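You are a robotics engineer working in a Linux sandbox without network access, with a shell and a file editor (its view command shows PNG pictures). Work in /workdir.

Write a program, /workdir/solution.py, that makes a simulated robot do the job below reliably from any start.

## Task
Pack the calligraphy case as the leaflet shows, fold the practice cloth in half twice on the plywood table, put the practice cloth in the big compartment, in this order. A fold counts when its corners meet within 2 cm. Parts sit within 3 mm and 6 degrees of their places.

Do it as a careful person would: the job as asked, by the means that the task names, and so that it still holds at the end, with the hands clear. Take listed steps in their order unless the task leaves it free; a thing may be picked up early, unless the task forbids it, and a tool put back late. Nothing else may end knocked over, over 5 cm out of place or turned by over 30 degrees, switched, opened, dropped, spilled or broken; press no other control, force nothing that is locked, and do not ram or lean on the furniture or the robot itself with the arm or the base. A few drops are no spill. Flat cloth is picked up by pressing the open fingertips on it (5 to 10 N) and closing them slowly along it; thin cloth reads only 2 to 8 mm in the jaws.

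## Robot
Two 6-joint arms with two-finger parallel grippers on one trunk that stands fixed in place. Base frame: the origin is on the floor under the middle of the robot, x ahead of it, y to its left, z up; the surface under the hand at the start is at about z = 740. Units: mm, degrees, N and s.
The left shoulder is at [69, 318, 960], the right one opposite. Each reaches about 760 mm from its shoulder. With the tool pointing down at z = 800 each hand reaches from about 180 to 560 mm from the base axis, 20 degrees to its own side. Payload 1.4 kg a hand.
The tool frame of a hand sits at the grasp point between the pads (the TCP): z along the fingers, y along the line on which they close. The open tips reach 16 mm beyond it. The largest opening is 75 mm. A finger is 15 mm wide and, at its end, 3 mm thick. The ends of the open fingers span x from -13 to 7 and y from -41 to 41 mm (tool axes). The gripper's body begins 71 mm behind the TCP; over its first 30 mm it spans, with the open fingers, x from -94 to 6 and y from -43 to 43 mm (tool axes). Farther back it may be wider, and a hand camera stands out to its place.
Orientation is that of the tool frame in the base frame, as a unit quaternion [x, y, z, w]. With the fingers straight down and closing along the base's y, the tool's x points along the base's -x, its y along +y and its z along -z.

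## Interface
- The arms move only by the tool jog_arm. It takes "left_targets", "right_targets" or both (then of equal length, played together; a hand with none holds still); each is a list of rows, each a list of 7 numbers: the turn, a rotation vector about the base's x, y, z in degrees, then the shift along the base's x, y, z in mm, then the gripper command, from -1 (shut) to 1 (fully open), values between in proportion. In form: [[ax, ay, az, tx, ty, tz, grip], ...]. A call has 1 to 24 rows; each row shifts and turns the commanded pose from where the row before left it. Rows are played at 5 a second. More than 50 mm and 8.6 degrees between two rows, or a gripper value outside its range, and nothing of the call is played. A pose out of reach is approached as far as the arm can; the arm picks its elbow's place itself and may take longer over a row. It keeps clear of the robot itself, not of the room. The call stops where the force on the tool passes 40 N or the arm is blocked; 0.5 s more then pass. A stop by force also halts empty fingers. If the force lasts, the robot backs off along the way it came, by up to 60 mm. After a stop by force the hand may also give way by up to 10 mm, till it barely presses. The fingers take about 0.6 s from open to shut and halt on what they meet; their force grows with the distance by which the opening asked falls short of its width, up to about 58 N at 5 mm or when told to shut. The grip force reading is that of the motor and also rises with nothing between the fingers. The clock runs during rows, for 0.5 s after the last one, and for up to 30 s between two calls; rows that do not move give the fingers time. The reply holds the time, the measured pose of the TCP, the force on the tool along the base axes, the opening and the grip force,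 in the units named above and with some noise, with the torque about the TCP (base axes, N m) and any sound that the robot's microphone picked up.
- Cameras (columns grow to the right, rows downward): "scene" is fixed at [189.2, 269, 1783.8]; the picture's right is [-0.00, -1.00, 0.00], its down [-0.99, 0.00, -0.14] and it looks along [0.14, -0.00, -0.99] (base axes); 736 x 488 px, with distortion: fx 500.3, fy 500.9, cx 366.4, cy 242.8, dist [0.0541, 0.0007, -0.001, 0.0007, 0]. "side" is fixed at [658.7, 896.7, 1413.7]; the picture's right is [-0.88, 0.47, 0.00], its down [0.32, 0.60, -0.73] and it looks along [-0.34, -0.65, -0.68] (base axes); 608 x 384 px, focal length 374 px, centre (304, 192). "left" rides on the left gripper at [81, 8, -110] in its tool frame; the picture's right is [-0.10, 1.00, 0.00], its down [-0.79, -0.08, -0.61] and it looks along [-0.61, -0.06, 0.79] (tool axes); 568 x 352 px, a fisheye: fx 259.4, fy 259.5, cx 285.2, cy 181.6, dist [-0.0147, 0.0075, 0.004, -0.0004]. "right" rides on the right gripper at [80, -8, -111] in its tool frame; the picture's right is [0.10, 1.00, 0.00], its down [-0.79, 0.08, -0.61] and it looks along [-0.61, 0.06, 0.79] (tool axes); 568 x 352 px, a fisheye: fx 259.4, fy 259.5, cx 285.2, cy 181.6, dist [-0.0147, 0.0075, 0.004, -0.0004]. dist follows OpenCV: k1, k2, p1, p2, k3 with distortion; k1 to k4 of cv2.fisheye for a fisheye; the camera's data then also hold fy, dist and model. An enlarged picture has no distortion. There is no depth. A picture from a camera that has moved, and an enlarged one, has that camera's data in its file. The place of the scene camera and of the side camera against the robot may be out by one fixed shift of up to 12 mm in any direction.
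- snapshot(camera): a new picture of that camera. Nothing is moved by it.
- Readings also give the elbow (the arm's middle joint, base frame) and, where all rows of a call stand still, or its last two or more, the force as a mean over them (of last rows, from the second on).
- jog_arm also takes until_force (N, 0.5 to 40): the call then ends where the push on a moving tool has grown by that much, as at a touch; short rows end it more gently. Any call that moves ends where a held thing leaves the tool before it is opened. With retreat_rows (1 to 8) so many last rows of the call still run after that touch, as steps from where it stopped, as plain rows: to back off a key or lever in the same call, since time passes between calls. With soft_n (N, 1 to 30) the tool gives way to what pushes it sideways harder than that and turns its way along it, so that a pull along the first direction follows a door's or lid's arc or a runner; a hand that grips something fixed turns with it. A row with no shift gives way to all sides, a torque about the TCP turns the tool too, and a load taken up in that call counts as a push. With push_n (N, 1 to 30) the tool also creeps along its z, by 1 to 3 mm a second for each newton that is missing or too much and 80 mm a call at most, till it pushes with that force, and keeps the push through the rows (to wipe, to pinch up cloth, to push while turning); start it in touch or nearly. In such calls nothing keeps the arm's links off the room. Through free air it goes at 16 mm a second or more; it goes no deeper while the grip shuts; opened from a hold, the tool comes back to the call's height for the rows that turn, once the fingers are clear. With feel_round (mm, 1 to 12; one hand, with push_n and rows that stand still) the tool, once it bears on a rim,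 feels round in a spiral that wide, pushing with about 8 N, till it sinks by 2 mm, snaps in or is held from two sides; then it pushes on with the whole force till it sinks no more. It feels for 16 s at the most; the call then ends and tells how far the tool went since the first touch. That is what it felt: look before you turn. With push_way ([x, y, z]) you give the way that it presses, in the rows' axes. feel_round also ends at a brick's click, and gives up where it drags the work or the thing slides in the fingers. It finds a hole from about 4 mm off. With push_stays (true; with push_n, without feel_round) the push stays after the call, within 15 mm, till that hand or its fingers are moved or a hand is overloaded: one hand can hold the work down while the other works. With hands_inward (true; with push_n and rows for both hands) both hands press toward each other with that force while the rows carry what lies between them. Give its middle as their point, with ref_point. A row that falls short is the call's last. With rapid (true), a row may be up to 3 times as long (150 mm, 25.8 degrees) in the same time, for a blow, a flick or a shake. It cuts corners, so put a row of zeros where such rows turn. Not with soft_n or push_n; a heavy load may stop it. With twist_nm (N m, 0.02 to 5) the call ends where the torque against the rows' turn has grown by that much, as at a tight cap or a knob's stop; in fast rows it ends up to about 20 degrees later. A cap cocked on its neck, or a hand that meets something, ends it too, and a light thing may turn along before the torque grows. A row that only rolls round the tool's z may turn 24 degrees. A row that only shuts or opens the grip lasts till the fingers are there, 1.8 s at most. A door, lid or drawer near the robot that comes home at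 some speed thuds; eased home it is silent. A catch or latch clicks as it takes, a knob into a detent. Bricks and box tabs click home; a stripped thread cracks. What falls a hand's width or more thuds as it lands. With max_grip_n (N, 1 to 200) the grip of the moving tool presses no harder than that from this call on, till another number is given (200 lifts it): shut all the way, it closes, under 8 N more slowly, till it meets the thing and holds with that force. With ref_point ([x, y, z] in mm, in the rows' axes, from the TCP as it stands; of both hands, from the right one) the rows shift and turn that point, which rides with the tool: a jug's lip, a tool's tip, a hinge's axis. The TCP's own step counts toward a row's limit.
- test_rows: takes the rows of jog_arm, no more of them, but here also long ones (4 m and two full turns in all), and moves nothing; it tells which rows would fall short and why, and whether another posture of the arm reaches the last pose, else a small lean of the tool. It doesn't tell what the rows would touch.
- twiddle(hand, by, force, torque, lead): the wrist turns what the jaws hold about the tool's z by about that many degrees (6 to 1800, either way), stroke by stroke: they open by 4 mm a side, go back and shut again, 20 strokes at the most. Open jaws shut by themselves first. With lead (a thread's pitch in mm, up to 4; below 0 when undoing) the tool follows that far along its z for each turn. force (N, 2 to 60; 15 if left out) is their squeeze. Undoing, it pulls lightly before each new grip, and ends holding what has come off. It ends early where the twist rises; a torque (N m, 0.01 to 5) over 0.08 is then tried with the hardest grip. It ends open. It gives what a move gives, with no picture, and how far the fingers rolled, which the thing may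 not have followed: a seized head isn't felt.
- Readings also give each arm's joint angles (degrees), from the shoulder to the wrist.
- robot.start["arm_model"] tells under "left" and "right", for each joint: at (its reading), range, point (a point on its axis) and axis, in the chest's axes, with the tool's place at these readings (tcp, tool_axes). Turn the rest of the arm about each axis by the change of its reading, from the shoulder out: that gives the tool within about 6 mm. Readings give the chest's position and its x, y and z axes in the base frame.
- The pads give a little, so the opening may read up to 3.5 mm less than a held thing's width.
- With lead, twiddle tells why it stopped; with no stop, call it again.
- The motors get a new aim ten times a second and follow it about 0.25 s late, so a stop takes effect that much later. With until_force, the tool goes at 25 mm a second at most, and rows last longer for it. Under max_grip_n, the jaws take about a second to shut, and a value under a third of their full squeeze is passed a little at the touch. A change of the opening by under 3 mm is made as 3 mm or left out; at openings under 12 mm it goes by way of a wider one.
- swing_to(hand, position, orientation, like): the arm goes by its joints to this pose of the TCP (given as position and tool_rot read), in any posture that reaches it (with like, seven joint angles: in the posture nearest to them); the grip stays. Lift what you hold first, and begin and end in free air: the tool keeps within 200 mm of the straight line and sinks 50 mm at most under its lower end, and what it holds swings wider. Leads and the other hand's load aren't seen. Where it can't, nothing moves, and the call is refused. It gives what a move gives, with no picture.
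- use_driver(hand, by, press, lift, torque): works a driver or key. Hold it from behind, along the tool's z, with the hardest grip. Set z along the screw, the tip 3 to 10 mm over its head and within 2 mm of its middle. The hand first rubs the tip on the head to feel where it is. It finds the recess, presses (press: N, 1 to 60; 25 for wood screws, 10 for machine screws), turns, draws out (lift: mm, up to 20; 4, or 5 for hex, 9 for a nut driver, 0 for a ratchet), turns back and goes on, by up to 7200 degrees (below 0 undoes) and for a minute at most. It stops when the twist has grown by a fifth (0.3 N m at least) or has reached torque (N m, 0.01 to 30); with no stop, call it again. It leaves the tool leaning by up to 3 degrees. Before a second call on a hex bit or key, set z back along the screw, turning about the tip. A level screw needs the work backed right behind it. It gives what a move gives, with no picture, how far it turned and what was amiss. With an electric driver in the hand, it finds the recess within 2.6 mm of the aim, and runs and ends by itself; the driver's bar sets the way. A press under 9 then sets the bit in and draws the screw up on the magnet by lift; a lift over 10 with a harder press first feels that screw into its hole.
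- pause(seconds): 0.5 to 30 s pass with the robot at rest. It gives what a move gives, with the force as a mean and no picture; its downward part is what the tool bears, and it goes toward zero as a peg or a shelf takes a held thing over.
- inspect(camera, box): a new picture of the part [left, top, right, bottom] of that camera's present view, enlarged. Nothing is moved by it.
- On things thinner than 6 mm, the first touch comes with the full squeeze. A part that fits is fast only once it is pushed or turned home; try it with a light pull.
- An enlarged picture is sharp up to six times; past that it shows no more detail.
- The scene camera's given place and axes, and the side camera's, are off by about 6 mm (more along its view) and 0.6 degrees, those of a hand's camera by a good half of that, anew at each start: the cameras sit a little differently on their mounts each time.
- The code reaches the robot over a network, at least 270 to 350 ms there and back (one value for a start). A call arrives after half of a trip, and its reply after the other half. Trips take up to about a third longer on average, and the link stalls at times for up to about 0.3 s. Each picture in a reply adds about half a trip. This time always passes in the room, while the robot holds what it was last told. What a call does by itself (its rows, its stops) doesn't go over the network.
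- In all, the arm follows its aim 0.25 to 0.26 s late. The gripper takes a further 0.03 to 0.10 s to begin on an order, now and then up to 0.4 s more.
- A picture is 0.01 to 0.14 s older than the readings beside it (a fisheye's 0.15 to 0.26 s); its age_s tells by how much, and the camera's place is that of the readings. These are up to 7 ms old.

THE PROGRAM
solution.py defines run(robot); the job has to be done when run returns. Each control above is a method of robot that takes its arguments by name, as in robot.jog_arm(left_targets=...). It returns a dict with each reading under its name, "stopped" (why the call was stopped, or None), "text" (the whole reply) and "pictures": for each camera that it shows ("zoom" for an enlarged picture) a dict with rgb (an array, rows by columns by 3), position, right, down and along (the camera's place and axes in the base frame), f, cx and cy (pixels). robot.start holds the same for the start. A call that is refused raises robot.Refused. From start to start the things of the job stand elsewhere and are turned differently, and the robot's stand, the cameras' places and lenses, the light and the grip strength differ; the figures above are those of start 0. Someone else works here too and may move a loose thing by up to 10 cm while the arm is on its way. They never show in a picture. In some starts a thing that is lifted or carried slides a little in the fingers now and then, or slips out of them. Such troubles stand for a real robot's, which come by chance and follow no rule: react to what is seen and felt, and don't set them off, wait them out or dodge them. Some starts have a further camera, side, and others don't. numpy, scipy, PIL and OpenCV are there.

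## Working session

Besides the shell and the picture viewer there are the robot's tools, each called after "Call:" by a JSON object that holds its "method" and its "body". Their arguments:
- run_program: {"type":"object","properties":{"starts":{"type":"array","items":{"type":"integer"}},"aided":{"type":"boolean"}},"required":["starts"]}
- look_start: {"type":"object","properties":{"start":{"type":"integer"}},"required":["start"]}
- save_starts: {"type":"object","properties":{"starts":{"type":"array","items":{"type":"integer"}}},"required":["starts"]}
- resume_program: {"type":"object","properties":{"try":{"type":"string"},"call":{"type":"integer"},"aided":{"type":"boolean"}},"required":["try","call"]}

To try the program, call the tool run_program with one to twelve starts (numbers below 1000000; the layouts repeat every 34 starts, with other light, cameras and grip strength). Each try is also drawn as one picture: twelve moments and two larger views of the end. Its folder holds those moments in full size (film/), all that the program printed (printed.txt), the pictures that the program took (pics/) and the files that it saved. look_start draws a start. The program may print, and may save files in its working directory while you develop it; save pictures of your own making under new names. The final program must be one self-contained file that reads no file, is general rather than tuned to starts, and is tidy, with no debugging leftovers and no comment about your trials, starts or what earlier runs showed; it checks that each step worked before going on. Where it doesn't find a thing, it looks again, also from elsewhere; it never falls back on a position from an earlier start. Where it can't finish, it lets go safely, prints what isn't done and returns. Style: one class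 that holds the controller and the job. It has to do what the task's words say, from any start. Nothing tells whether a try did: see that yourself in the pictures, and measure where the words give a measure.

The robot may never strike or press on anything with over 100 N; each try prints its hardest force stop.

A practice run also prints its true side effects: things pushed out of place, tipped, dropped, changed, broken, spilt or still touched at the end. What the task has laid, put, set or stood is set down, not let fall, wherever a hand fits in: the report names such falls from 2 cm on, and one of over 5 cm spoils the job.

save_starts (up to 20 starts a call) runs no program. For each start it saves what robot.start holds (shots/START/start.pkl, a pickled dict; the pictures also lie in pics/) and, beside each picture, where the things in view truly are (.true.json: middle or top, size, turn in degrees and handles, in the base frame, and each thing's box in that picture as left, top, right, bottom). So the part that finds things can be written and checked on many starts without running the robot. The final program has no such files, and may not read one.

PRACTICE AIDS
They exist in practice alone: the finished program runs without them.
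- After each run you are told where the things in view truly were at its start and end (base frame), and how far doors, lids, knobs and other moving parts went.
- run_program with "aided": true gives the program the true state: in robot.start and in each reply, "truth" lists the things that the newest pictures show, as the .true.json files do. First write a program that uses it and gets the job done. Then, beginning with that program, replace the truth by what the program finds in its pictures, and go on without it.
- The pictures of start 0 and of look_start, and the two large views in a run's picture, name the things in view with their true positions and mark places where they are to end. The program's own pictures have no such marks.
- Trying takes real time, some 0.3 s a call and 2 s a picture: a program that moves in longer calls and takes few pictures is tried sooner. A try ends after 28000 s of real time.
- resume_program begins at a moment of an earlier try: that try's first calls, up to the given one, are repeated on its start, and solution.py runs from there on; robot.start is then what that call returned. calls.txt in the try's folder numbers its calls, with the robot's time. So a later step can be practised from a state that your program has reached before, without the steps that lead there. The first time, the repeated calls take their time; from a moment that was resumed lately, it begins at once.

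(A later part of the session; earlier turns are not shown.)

```bash
cd /workdir && ls src dev && wc -l src/* && cat dev/cl.py && cat dev/lg.sh && cat solution.py
```

```text
dev:
V.pkl
V2.pkl
__pycache__
ba.py
build.py
cam.py
cl.py
colours.pkl
crop.py
data.py
ed.py
exp.py
fitcase.py
fr.py
g.py
kin.py
l.py
lab.py
lab10.py
lab11.py
lab12.py
lab13.py
lab14.py
lab15.py
lab16.py
lab17.py
lab18.py
lab19.py
lab20.py
lab21.py
lab3.py
lab4.py
lab5.py
lab6.py
lab7.py
lab8.py
lab9.py
lg.sh
m.py
main.py
mont.py
moved.py
o.txt
o1.txt
o2.txt
rig.py
rp.py
s7.py
sol_pack.py
t1.py
t10.py
t11.py
t12.py
t13.py
t14.py
t15.py
t16.py
t17.py
t18.py
t19.py
t2.py
t20.py
t21.py
t22.py
t23.py
t24.py
t25.py
t26.py
t27.py
t28.py
t29.py
t3.py
t30.py
t31.py
t32.py
t33.py
t34.py
t35.py
t36.py
t4.py
t40.py
t41.py
t42.py
t43.py
t44.py
t45.py
t46.py
t47.py
t48.py
t49.py
t5.py
t50.py
t51.py
t52.py
t53.py
t6.py
t60.py
t61.py
t7.py
t70.py
t71.py
t72.py
t73.py
t74.py
t75.py
t76.py
t77.py
t78.py
t79.py
t8.py
t80.py
t81.py
t82.py
t83.py
t84.py
t85.py
t86.py
t87.py
t88.py
t89.py
t9.py
t90.py
trace_.py
truth.py
vis.py
why.py
world.py
zm.py

src:
10_geometry.py
20_vision.py
30_things.py
35_ground.py
37_search.py
38_cloth_model.py
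40_control.py
50_find.py
60_parts.py
70_cloth.py
   190 src/10_geometry.py
   296 src/20_vision.py
   192 src/30_things.py
    60 src/35_ground.py
   269 src/37_search.py
   149 src/38_cloth_model.py
   373 src/40_control.py
    75 src/50_find.py
   343 src/60_parts.py
   219 src/70_cloth.py
  2166 total
"""cloth lab harness"""
from trace_ import *
import re
def start_number(): return int(re.search(r'start(\d+)',os.getcwd()).group(1))
def c_(a): return str(np.round(a).astype(int).tolist()).replace(' ','')
def angles(plan,k):
    out=[]
    for h in SIDE:
        G=plan.frames[k]@plan.grips[h][k]; R=turn(Z,-heading(plan.frames[k][:3,0]))@G; z=R[:3,2]
        out+=[np.degrees(np.arcsin(-z[1]*SIDE[h])),np.degrees(np.arctan2(z[0],-z[2]))]
    return c_(out)
def about(plan): E=plan.frames[-1]; return f'c{plan.cost:.0f} end{c_(origin(E)[:2])}/{heading(E[:3,0]):.0f} sp{c_([-np.sign(plan.grips[h][0][1,0]) for h in SIDE])} {angles(plan,0)}{angles(plan,-5)}{angles(plan,-1)}'
class CL(Job):
    shots=0; tag='f1'; E=np.eye(4)
    def setup(s):
        for hand in SIDE: s.swing(hand, forward(hand, PARKED * [SIDE[hand], 1, 1, 1, 1, 1]))
        s.find_furniture(); T=s.robot.start['truth']; c=s.true('calligraphy case',T)
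        s.tw=s.case.pose@inverse(shift([*c['centre'][:2],740])) if c else s.case.pose@inverse(shift([*(np.array(s.true('big compartment')['top'][:2])-(0,95)),740]))
        for h in ('right','left'): s.calibrate(h); s.park(h,20)
        from world import world
        for p,q in zip(s.parts,world(T,s.tw).parts): p.pose=q.pose
    def true(s,name,t=None):
        x=[x for x in (t or STATE.truth) if x['name']==name]; return x[0] if x else None
    def corners(s):
        s.robot.snapshot(camera='scene'); return apply(s.tw,s.true('practice cloth')['own_corners'])
    def diff(s,C=None):
        C=s.corners() if C is None else C
        Q=apply(inverse(shift(origin(s.E))@turn(Z,heading(s.E[:3,0]))),C)[:,:2]
        return c_([Q[0]-Q[3],Q[1]-Q[2]]) if s.tag=='f1' else c_(Q[[0,2,1]]-Q[3])+f' spread {norm(C[:,None]-C).max():.0f}'
    def shot(s,tag,centre=None,width=480,cam='scene'):
        p=s.scene_view(centre,width).picture if cam=='scene' else s.robot.snapshot(camera=cam)['pictures'][cam]
        cv2.imwrite(f'x{s.shots:02d}_{tag}.png',p['rgb'][:,:,::-1]); s.shots+=1
    def shots2(s,tag):
        for h in SIDE: s.shot(s.tag+tag+'_'+h,cam=h)
    def hand_view(s,hand):
        v=Job.hand_view(s,hand); STATE.view=v; return v
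    def gaps(s): return [s.arms[h].gap for h in SIDE]
def keepview(tag):
    j=STATE.job; cv2.imwrite(f'x{j.shots:02d}_{j.tag}{tag}.png',STATE.view.picture['rgb'][:,:,::-1]); j.shots+=1
def po(r,view,frame,lines,*a): STATE.meas.append(f'x{r.offset:.1f}'+(f'g{r.gather:.0f}' if a else '')+f'({r.score:.2f})'); keepview('row' if a else 'aim')
after(M,'print_offset',po); STATE.meas=[]

def said():
    m=' '.join(STATE.meas); STATE.meas=[]; return m
def guard(robot,work,cls=CL):
    j=cls(Recorder(robot)); STATE.job=j
    try: work(j)
    except Exception as e: log(traceback.format_exc()); print('FAILED',repr(e)[:100])
#!/bin/bash
for d in $(ls -d /workdir/runs/$1_start* | sort -t t -k3 -n); do echo "== ${d##*start}"; grep '##' $d/log.txt | sed 's/^[^#]*## //' | grep -v "${2:-^steep \[\|^f1 pinch\|^f1 hang}" | sed 's/np.int64//g' | cut -c1-150; done
import sys; sys.path.insert(0,'/workdir/dev')
from lab21 import *
def work(j):
    j.setup(); n=start_number()//34%8; j.force=10; j.until=(20,24)[n%2]
    if n<5:
        j.first(220,330,50,350); j.unflip(12,8); j.tow_roll(*((45,0),(70,0),(55,-25),(55,0),(90,0))[n])
    else:
        j.first(220,330,50,385); j.flip(46,15,10); j.tow_edge(*((50,50),(50,85),(70,65))[n-5])
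def run(robot): guard(robot,work,L21)
```

```bash
cd /workdir && cat src/38_cloth_model.py src/70_cloth.py
```

```text
# ------------------------------------------------------------------------------------------- cloth

CLOTH = np.array([343.0, 274.0])
PINCH_GAP = 50.0
SCOOP_GAP, SCOOP_ROLL = 32.0, 46.0


def fingertips(yaw, tilt):
    """The tool pose that has the lower edge of the fingertips at the origin."""
    T = hand_pose(np.zeros(3), yaw, tilt)
    return lift(5.6 * np.abs(T[..., 2, 0])) @ T @ lift(-16)


def clearance(left, right):
    """The room between the arms for each pair of tool poses, with balls standing for the links."""
    balls = []
    for hand, T in zip(SIDE, (left, right)):
        top, elbow, bend, wrist = map(origin, chain(hand, backward(hand, T))[1:5])
        arm = np.stack([top, (top + elbow) / 2, elbow, (elbow + bend) / 2, bend, wrist], -2)
        tool = apply(T, [(0, 0, 0), (-22, 0, -38), (-58, 0, -90), (-25, 0, -90), (81, 0, -110)])
        balls.append(np.concatenate([arm, tool], -2))
    radii = np.array([70, 70, 84, 66, 80, 76, 20, 34, 50, 50, 44])
    return (norm(balls[0][:, None, :, None] - balls[1][:, None]) - radii[:, None] - radii).min((2, 3))


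def skimming(T, gap, height):
    """The tool pose moved up or down so that its open fingertips are that high over the table."""
    tips = apply(T, np.c_[(*grid((-5.9, 5.3), (-gap / 2 - 3, gap / 2 + 3)), np.full(4, 16.0))])
    return lift(TABLE + height - tips[:, 2].min()) @ T


def scooping(crease, depth):
    """The frame between the fingertips when the lower one is that far under a crease.

    Here and below a crease runs along its frame's y, with the flaps toward x.
    """
    return crease @ shift((depth, 0, 0)) @ turn(Y, -SCOOP_ROLL) @ shift((SCOOP_GAP / 2, 0, 0))


def carrying(start, end):
    """Frames of the cloth's middle, which is lifted at one place and dragged down flat at another.

    The flaps touch down in a level sweep, because a flap that is lowered onto its edge curls under.
    """
    flap = CLOTH[0] / 2 - PINCH_GAP / 2 + 4
    out = np.array([flap + 90, flap + 90, flap + 20, flap / 2 + 20, 42, 25, 0])
    up = np.array([flap + 22, flap + 5, flap - 18, flap / 2, 24, 8, 5])
    down, top = end @ shift(np.c_[out, 0 * out, up]), lift(flap + 36) @ start
    spin, way = heading((inverse(start) @ end)[:3, X]), origin(down[0] - top)
    steps = np.linspace(0, 1, 2 + int(max(abs(spin) / 15, norm(way) / 70)))
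    across = shift(np.outer(steps, way)) @ top @ turn(Z, spin * steps)
    frames = np.array([lift(25) @ start, lift(flap / 2) @ start, *across, *down[1:]])
    return frames @ turn(Y, -40 * np.r_[0, 0, steps, np.ones(6)])


def turning_over(spine, length):
    """Frames of the fingertips that take a spine near its right end and lay that on the left one."""
    reach, angle = length / 2 - 22, np.r_[np.arange(10, 180, 20), 180]
    late = (angle / 180) ** 2
    arc = (spine @ shift(np.c_[20 - 12 * late, 2 * late, 9 + 0 * late]) @ turn(Y, -SCOOP_ROLL)
           @ turn(Z, angle) @ shift(np.outer(10 * np.sin(np.radians(angle)) - reach, (0, 1, 0))))
    return np.array([scooping(spine @ shift((0, -reach, 0)), 14), *arc])


def towing(crease, case):
    """Frames of the fingertips that take a crease and draw it over the wall into the compartment."""
    end, hold = case @ shift((0, 42, 5)) @ turn(Z, 90), scooping(crease, 12)
    far, aside, _ = origin(inverse(end) @ hold)
    out = np.r_[far - 12, np.linspace(far - 45, 100, 4), 55, 22, 7, 0]
    up = np.r_[46, np.full(4, 70), 62, 36, 18, 9]
    left = np.clip((out - 100) / (far - 112), 0, 1)
    way = (end @ shift(np.c_[out, aside * left, up]) @ turn(Z, heading((inverse(end) @ crease)[:3, X]) * left)
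           @ turn(Y, -np.interp(out, (7, 22), (32, SCOOP_ROLL))))
    return np.array([hold, lift(15) @ hold, *way])


def cloth_outline(view, centre, table, blanked):
    """The points round the largest patch of the cloth's colour near a place."""
    low = centre[:2] - 280
    tint = tints(plan_view(view, low, low + 560, TABLE + 4, 1.0)) - view.white
    red, blue, bright = np.moveaxis(cv2.GaussianBlur(tint, (3, 3), 0), -1, 0)
    mask = np.uint8((red < 0.3) & (np.abs(blue - 0.07) < 0.17) & (bright > -1))
    mask *= cover(np.zeros_like(mask), table - low, 1)
    for body in blanked:
        cover(mask, shadow(view, apply(body.pose, body.shape.points), TABLE + 4) - low, 0)
    for operation in (cv2.MORPH_CLOSE, cv2.MORPH_OPEN):
        mask = cv2.morphologyEx(mask, operation, np.ones((7, 7)))
    outlines, _ = cv2.findContours(mask, cv2.RETR_EXTERNAL, cv2.CHAIN_APPROX_NONE)
    return np.float32(low + max(outlines, key=cv2.contourArea, default=np.zeros((1, 1, 2)))[:, 0, ::-1])


def cloth_shape(points, yaw):
    """The rectangle round an outline, turned about by yaw, and the outline's corners.

    The corners are indexed by their side along the rectangle's x, then y, the lower first.
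    """
    middle, _, angle = cv2.minAreaRect(points)
    frame = shift((*middle, TABLE + 1)) @ turn(Z, yaw + (angle - yaw + 45) % 90 - 45)
    points = np.c_[points, np.full(len(points), TABLE + 1)]
    flat = apply(inverse(frame), points)[:, :2]
    corners = points[[[(flat @ (x, y)).argmax() for y in (-1, 1)] for x in (-1, 1)]]
    return Record(frame=frame, size=np.ptp(flat, axis=0), corners=corners, points=points,
                  area=cv2.contourArea(np.float32(flat)))


def near_side(cloth, frame, ys):
    """The points of an outline that are lowest along a frame's x, at these places along its y."""
    flat = apply(inverse(frame), cloth.points)
    return apply(frame, [(flat[np.abs(flat[:, 1] - y) < 10, 0].min(), y, 0) for y in ys])


def crease_between(right, left):
    return shift((right + left) / 2) @ turn(Z, heading(left - right) - 90)


def cloth_tints(view, frame, xs, ys):
    """The tints on a grid in a frame's plane; NaN where the camera does not see it."""
    points = apply(frame, np.stack(np.broadcast_arrays(xs[:, None], ys, 0.0), -1))
    uv = project(view, points)
    seen = in_picture(view, uv)
    for body in riders(view):
        seen &= ~hidden(body, origin(eye_pose(view)), points.reshape(-1, 3)).reshape(seen.shape)
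    return np.where(seen[..., None], tints(sample(view.picture['rgb'], uv)) - view.white, np.nan)


def mean_seen(values, axis):
    return np.nansum(values, axis) / np.where(np.isnan(values).all(axis), np.nan, np.isfinite(values).sum(axis))


def red_lines(profile):
    """How much redder than its surroundings each place is, in a profile with steps of 0.5 mm."""
    seen, red = np.isfinite(profile) * 1.0, np.nan_to_num(profile)
    near, wide = (gaussian_filter1d(red, s) / (gaussian_filter1d(seen, s) + 1e-6) for s in (2.5, 10))
    return (near - wide) * (gaussian_filter1d(seen, 4) > 0.9)


def print_offset(view, frame, lines, gathers=(0,)):
    """Where along a frame's x the middle of the cloth is, by the red lines at these distances from it.

    The frame's y points into the cloth. A pinch has drawn the lines in by one of the gathers.
    """
    xs = np.arange(-200, 200, 0.5)
    red = red_lines(mean_seen(cloth_tints(view, frame, xs, np.arange(8, 40, 2.0))[..., 0], 1))
    offset, gather = grid(np.arange(-26, 26, 0.5), gathers)
    score = sum(np.interp(offset + side * (line - gather), xs, red) / (1 + line / 80)
                for line in lines for side in (1, -1))
    return Record(offset=offset[score.argmax()], gather=gather[score.argmax()], score=score.max())



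    # ------------------------------------------------------------------------- planning the cloth

    def keep_out(self):
        return np.maximum(self.obstacles(), widened(height_field([self.trunk]), 12))

    def postures(self, hand, tips, spin, field, last, gap):
        """The best tool poses that have the fingertips at a frame, with their costs and angles.

        Where the hand takes hold, open by gap, it has no last angles and does not roll.
        """
        tilt, roll = grid(np.arange(-45, 46, 5), [0] if last is None else np.arange(-60, 61, 5))
        T = tips @ turn(Y, roll) @ fingertips(spin, tilt)
        margin = np.minimum(self.reach_margin(hand, T), self.reach_margin(hand, lift(12) @ T))
        cost = (tilt / (10 if last is None else 20)) ** 2 + (roll / 12) ** 2 + np.maximum(0, 9 - margin)
        if last is not None:
            cost += ((tilt - last[0]) / 12) ** 2 + ((roll - last[1]) / 20) ** 2
        best = np.flatnonzero(margin > 2.5)
        best = best[cost[best].argsort()[:80]]
        points, keep_off = hand_points(0, gap + 8 if last is None else 26)
        room = (headroom(field, apply(T[best], points)) - keep_off)[:, points[:, 2] < -12].min(1, initial=99)
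        cost, best = (cost[best] + np.maximum(0, 6 - room))[room > 0], best[room > 0]
        return Record(poses=T[best], costs=cost, angles=np.c_[tilt, roll][best])

    def solo(self, hand, frames, field):
        """The cheapest way for a hand to scoop a crease and hold it through its frames."""
        best = Record(cost=np.inf)
        for spin in (90, -90):
            plan, last = Record(cost=0, hand=hand, frames=frames, path=[]), None
            for frame in frames:
                options = self.postures(hand, frame, spin, field, last, SCOOP_GAP)
                plan.cost += options.costs.min(initial=np.inf)
                if plan.cost >= best.cost:
                    break
                last = options.angles[options.costs.argmin()]
                plan.path.append(options.poses[options.costs.argmin()])
            best = min(best, plan, key=lambda plan: plan.cost)
        return best

    def duet(self, frames, field, span=220):
        """The cheapest way for the hands, span apart, to pinch a crease and hold it through its frames."""
        best = Record(cost=np.inf)
        for spins in zip(*grid((90, -90), (90, -90))):
            plan, last = Record(cost=0, frames=frames, paths={hand: [] for hand in SIDE}), [None, None]
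            for frame in frames:
                left, right = both = [
                    self.postures(hand, frame @ shift((0, SIDE[hand] * span / 2, 0)), spin, field, angles, PINCH_GAP)
                    for hand, spin, angles in zip(SIDE, spins, last)]
                room = clearance(left.poses, right.poses)
                costs = np.where(room > 8, left.costs[:, None] + right.costs + np.maximum(0, 35 - room) / 2, np.inf)
                plan.cost += costs.min(initial=np.inf)
                if plan.cost >= best.cost:
                    break
                chosen = np.unravel_index(costs.argmin(), costs.shape)
                last = [options.angles[k] for options, k in zip(both, chosen)]
                for hand, options, k in zip(SIDE, both, chosen):
                    plan.paths[hand].append(options.poses[k])
            best = min(best, plan, key=lambda plan: plan.cost)
        return best

    def lies_free(self, spine, field):
        """Whether the once folded cloth would lie on bare table with its spine there."""
        points = apply(spine, np.c_[(*grid(np.linspace(-10, 185, 16), np.linspace(-150, 150, 20)), np.full(320, 3.0))])
        table = np.float32(self.table)
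        return (headroom(field, points).min() > 0
                and all(cv2.pointPolygonTest(table, tuple(point[:2]), False) > 0 for point in points))

    def plan_first_fold(self, cloth):
        """Choose the place for the first fold so that it suits the steps after it as well."""
        hold, field, case = crease_between(*cloth.corners.mean(0)), self.keep_out(), self.case.pose
        options = []
        for x, y, yaw in zip(*grid(np.arange(270, 440, 20), (345, 365, 385), (0, -10, -20))):
            spine = shift((x, case[Y, 3] + y, TABLE + 1)) @ turn(Z, yaw)
            if self.lies_free(spine, field):
                crease = spine @ shift((86, -8, 0)) @ turn(Z, 90)
                cost = (2 * self.solo('left', turning_over(spine, CLOTH[1])[[0, 5, -1]], field).cost
                        + 2 * self.solo('right', towing(crease, case)[[0, 2]], field).cost
                        + (yaw / 10) ** 2 + ((crease[X, 3] - case[X, 3]) / 30) ** 2)
                options.append(Record(cost=cost, frames=np.array([hold, *carrying(hold, spine @ shift((15, 6, 0)))])))
        options = sorted(options, key=lambda option: option.cost)[:14]
        for option in options:
            option.cost += self.duet(option.frames[[0, -7, -1]], field).cost
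        for option in sorted(options, key=lambda option: option.cost):
            plan = self.duet(option.frames, field)
            if np.isfinite(plan.cost + option.cost):
                return plan
        raise RuntimeError('the arms cannot both reach the cloth')

    # --------------------------------------------------------------------------- handling the cloth

    def find_cloth(self, near, yaw=0):
        """Measure the cloth from above, with the arms out of the way."""
        for hand in SIDE:
            self.park(hand, 50)
        inside = near[1] < apply(self.case.pose, (0, 188, 0))[1]
        blanked = [self.leaflet, *self.bodies(self.case if inside else None)]
        return cloth_shape(cloth_outline(self.scene_view(near, 700), near, self.table, blanked), yaw)

    def apart(self, poses, height):
        """The hands' poses that much higher, and as much farther from each other."""
        away = unit((origin(poses['left'] - poses['right'])) * (1, 1, 0))
        return {hand: self.raised(hand, shift(SIDE[hand] * height / 2 * away) @ T, height)
                for hand, T in poses.items()}

    def rise(self, height, pace=6):
        self.move({hand: lift(height) @ self.tool(hand) for hand in SIDE}, pace)

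    def pressing(self, hand, count, force=10):
        """Commands, one a row, that bring a hand at rest to press down with its fingertips."""
        arm = self.arms[hand]
        lever, lead = levers(hand, arm.q, 16 * UP), backward(hand, arm.command) - arm.q
        wanted = (np.where(lever > 0, *LEADS) * np.minimum(np.abs(lever) / 60, 1)
                  - np.degrees(force * lever / 1000 / STIFFNESS))
        rows = np.arange(count)
        leads = lead + np.outer(np.minimum((rows + 1) / 3, 1), wanted - lead)
        return lift(0.3 * (rows % 2)) @ forward(hand, arm.q + leads)

    def rub(self, gap):
        """Bring the fingers of both hands slowly to a gap while their tips press down."""
        gaps = {hand: arm.gap for hand, arm in self.arms.items()}
        done = np.r_[0, 0, 0, np.linspace(0, 1, 2 + int(max(abs(now - gap) for now in gaps.values()) / 6))]
        self.send({hand: self.pressing(hand, len(done)) for hand in SIDE},
                  {hand: np.clip((now + (gap - now) * done) / 37.5 - 1, -1, 1) for hand, now in gaps.items()})

    def set_gaps(self, gap, rows):
        """Open or shut both hands over so many rows, with the arms at rest."""
        for _ in range(3):
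            if self.send({hand: np.repeat(arm.command[None], rows + 1, 0) for hand, arm in self.arms.items()},
                         {hand: np.interp(np.arange(rows + 1), (-1, rows - 1), (arm.grip, gap / 37.5 - 1))
                          for hand, arm in self.arms.items()}):
                return

    def print_under(self, hand, crease, lines, gathers=(0,)):
        """How the cloth's middle lies to a hand's fingertips, with the step that would lead there."""
        view, tool = self.hand_view(hand), self.tool(hand)
        tip = apply(tool, 16 * UP) - 5.6 * abs(tool[2, 0]) * UP
        frame = shift(tip - origin(crease)) @ crease @ turn(Z, 90 + 90 * SIDE[hand])
        found = print_offset(view, frame, lines, gathers)
        found.step = shift(found.offset * frame[:3, X])
        return found

    def pinch(self, plan):
        """Pinch up a pleat along the cloth's middle with both hands. False if it came out uneven.

        The fingers stop pressing before they shut, or the pleat would snap through and draw in cloth.
        """
        crease, poses = plan.frames[0], {hand: path[0] for hand, path in plan.paths.items()}
        for hand, T in self.apart(poses, 80).items():
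            self.travel(hand, T, PINCH_GAP)
            self.look(hand)
        self.move({hand: [self.raised(hand, T, 40), lift(25) @ T, lift(8) @ T] for hand, T in poses.items()},
                  10, learn=True)
        for attempt in range(4):
            self.move(poses, 4)
            self.send({hand: self.pressing(hand, 4) for hand in SIDE})
            found = {hand: self.print_under(hand, crease, (0, 79)) for hand in SIDE}
            if max(abs(middle.offset) for middle in found.values()) <= 2 or attempt == 3:
                break
            self.rise(10)
            poses = {hand: found[hand].step @ T for hand, T in poses.items()}
            self.move({hand: [lift(14) @ T, lift(8) @ T] for hand, T in poses.items()}, 6)
        self.rub(21)
        self.rise(1.5, 4)
        self.set_gaps(0, 1)
        pleats = [self.print_under(hand, crease, (79, 158), np.arange(10, 50)) for hand in SIDE]
        self.move({hand: [lift(2) @ self.tool(hand), lift(25) @ poses[hand]] for hand in SIDE}, 8)
        return all(abs(pleat.offset) < 5 and 18 < pleat.gather < 29 for pleat in pleats)

    def let_go(self, hands):
        """Open the fingers and draw them back from the cloth."""
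        self.move({hand: lift(5) @ self.tool(hand) for hand in hands}, 6)
        for hand in hands:
            self.set_gap(hand, 20, 3)
        back = {hand: lift(6) @ self.tool(hand) @ lift(-28) for hand in hands}
        clear = self.apart(back, 70) if len(hands) > 1 else {hand: self.raised(hand, T, 70) for hand, T in back.items()}
        self.move({hand: [back[hand], clear[hand]] for hand in hands}, 12)

    def scoop(self, plan):
        """Take a crease by its faces, one finger under it and one over it, and lift it a little."""
        hand, way = plan.hand, unit(plan.frames[0][:3, X] * (1, 1, 0))
        T = skimming(plan.path[0], SCOOP_GAP, self.skim)
        over, high, low, near, close = (shift(up * UP - back * way) @ T
                                        for back, up in ((40, 0), (36, 25), (30, 12), (26, 5), (16, 1)))
        self.travel(hand, self.raised(hand, over, 70), SCOOP_GAP)
        self.look(hand)
        self.move({hand: [high, low, near]}, 10, learn=True)
        self.move({hand: [close, T]}, 5)
        self.set_gap(hand, 0, 2)
        self.move({hand: [lift(2) @ self.tool(hand), plan.path[1]]}, 8)
        return self.arms[hand].gap

    def fold_once(self, cloth):
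        plan = self.plan_first_fold(cloth)
        self.pinch(plan)
        self.move({hand: path[2:-6] for hand, path in plan.paths.items()}, 18)
        self.note(self.robot.pause(seconds=1.5))
        self.move({hand: path[-6:] for hand, path in plan.paths.items()}, 8)
        self.let_go(SIDE)
        return self.find_cloth(apply(plan.frames[-1], (0, 0, -100)), heading(plan.frames[-1][:3, X]))

    def fold_again(self, half):
        spine = crease_between(*near_side(half, half.frame, (-105, 105)))
        ends = [near_side(half, spine @ turn(Z, 90 * side), (-30 * side,))[0] for side in (1, -1)]
        right, left = apply(inverse(spine), ends)[:, Y]
        spine = spine @ shift((0, (right + left) / 2, 0))
        plan = self.solo('left', turning_over(spine, left - right), self.keep_out())
        self.scoop(plan)
        self.move({'left': plan.path[2:-1]}, 12)
        self.move({'left': plan.path[-1]}, 5)
        self.let_go(['left'])
        return self.find_cloth(apply(spine, (86, 68, 0)), heading(spine[:3, X]))

    def stow(self, quarter):
        crease = crease_between(*near_side(quarter, quarter.frame @ turn(Z, 90), (-40, 40)))
        plan = self.solo('right', towing(crease, self.case.pose), self.keep_out())
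        self.scoop(plan)
        self.move({'right': plan.path[2:]}, 8)
        self.let_go(['right'])
        return self.find_cloth(apply(self.case.pose, (0, 95, 0)))
```

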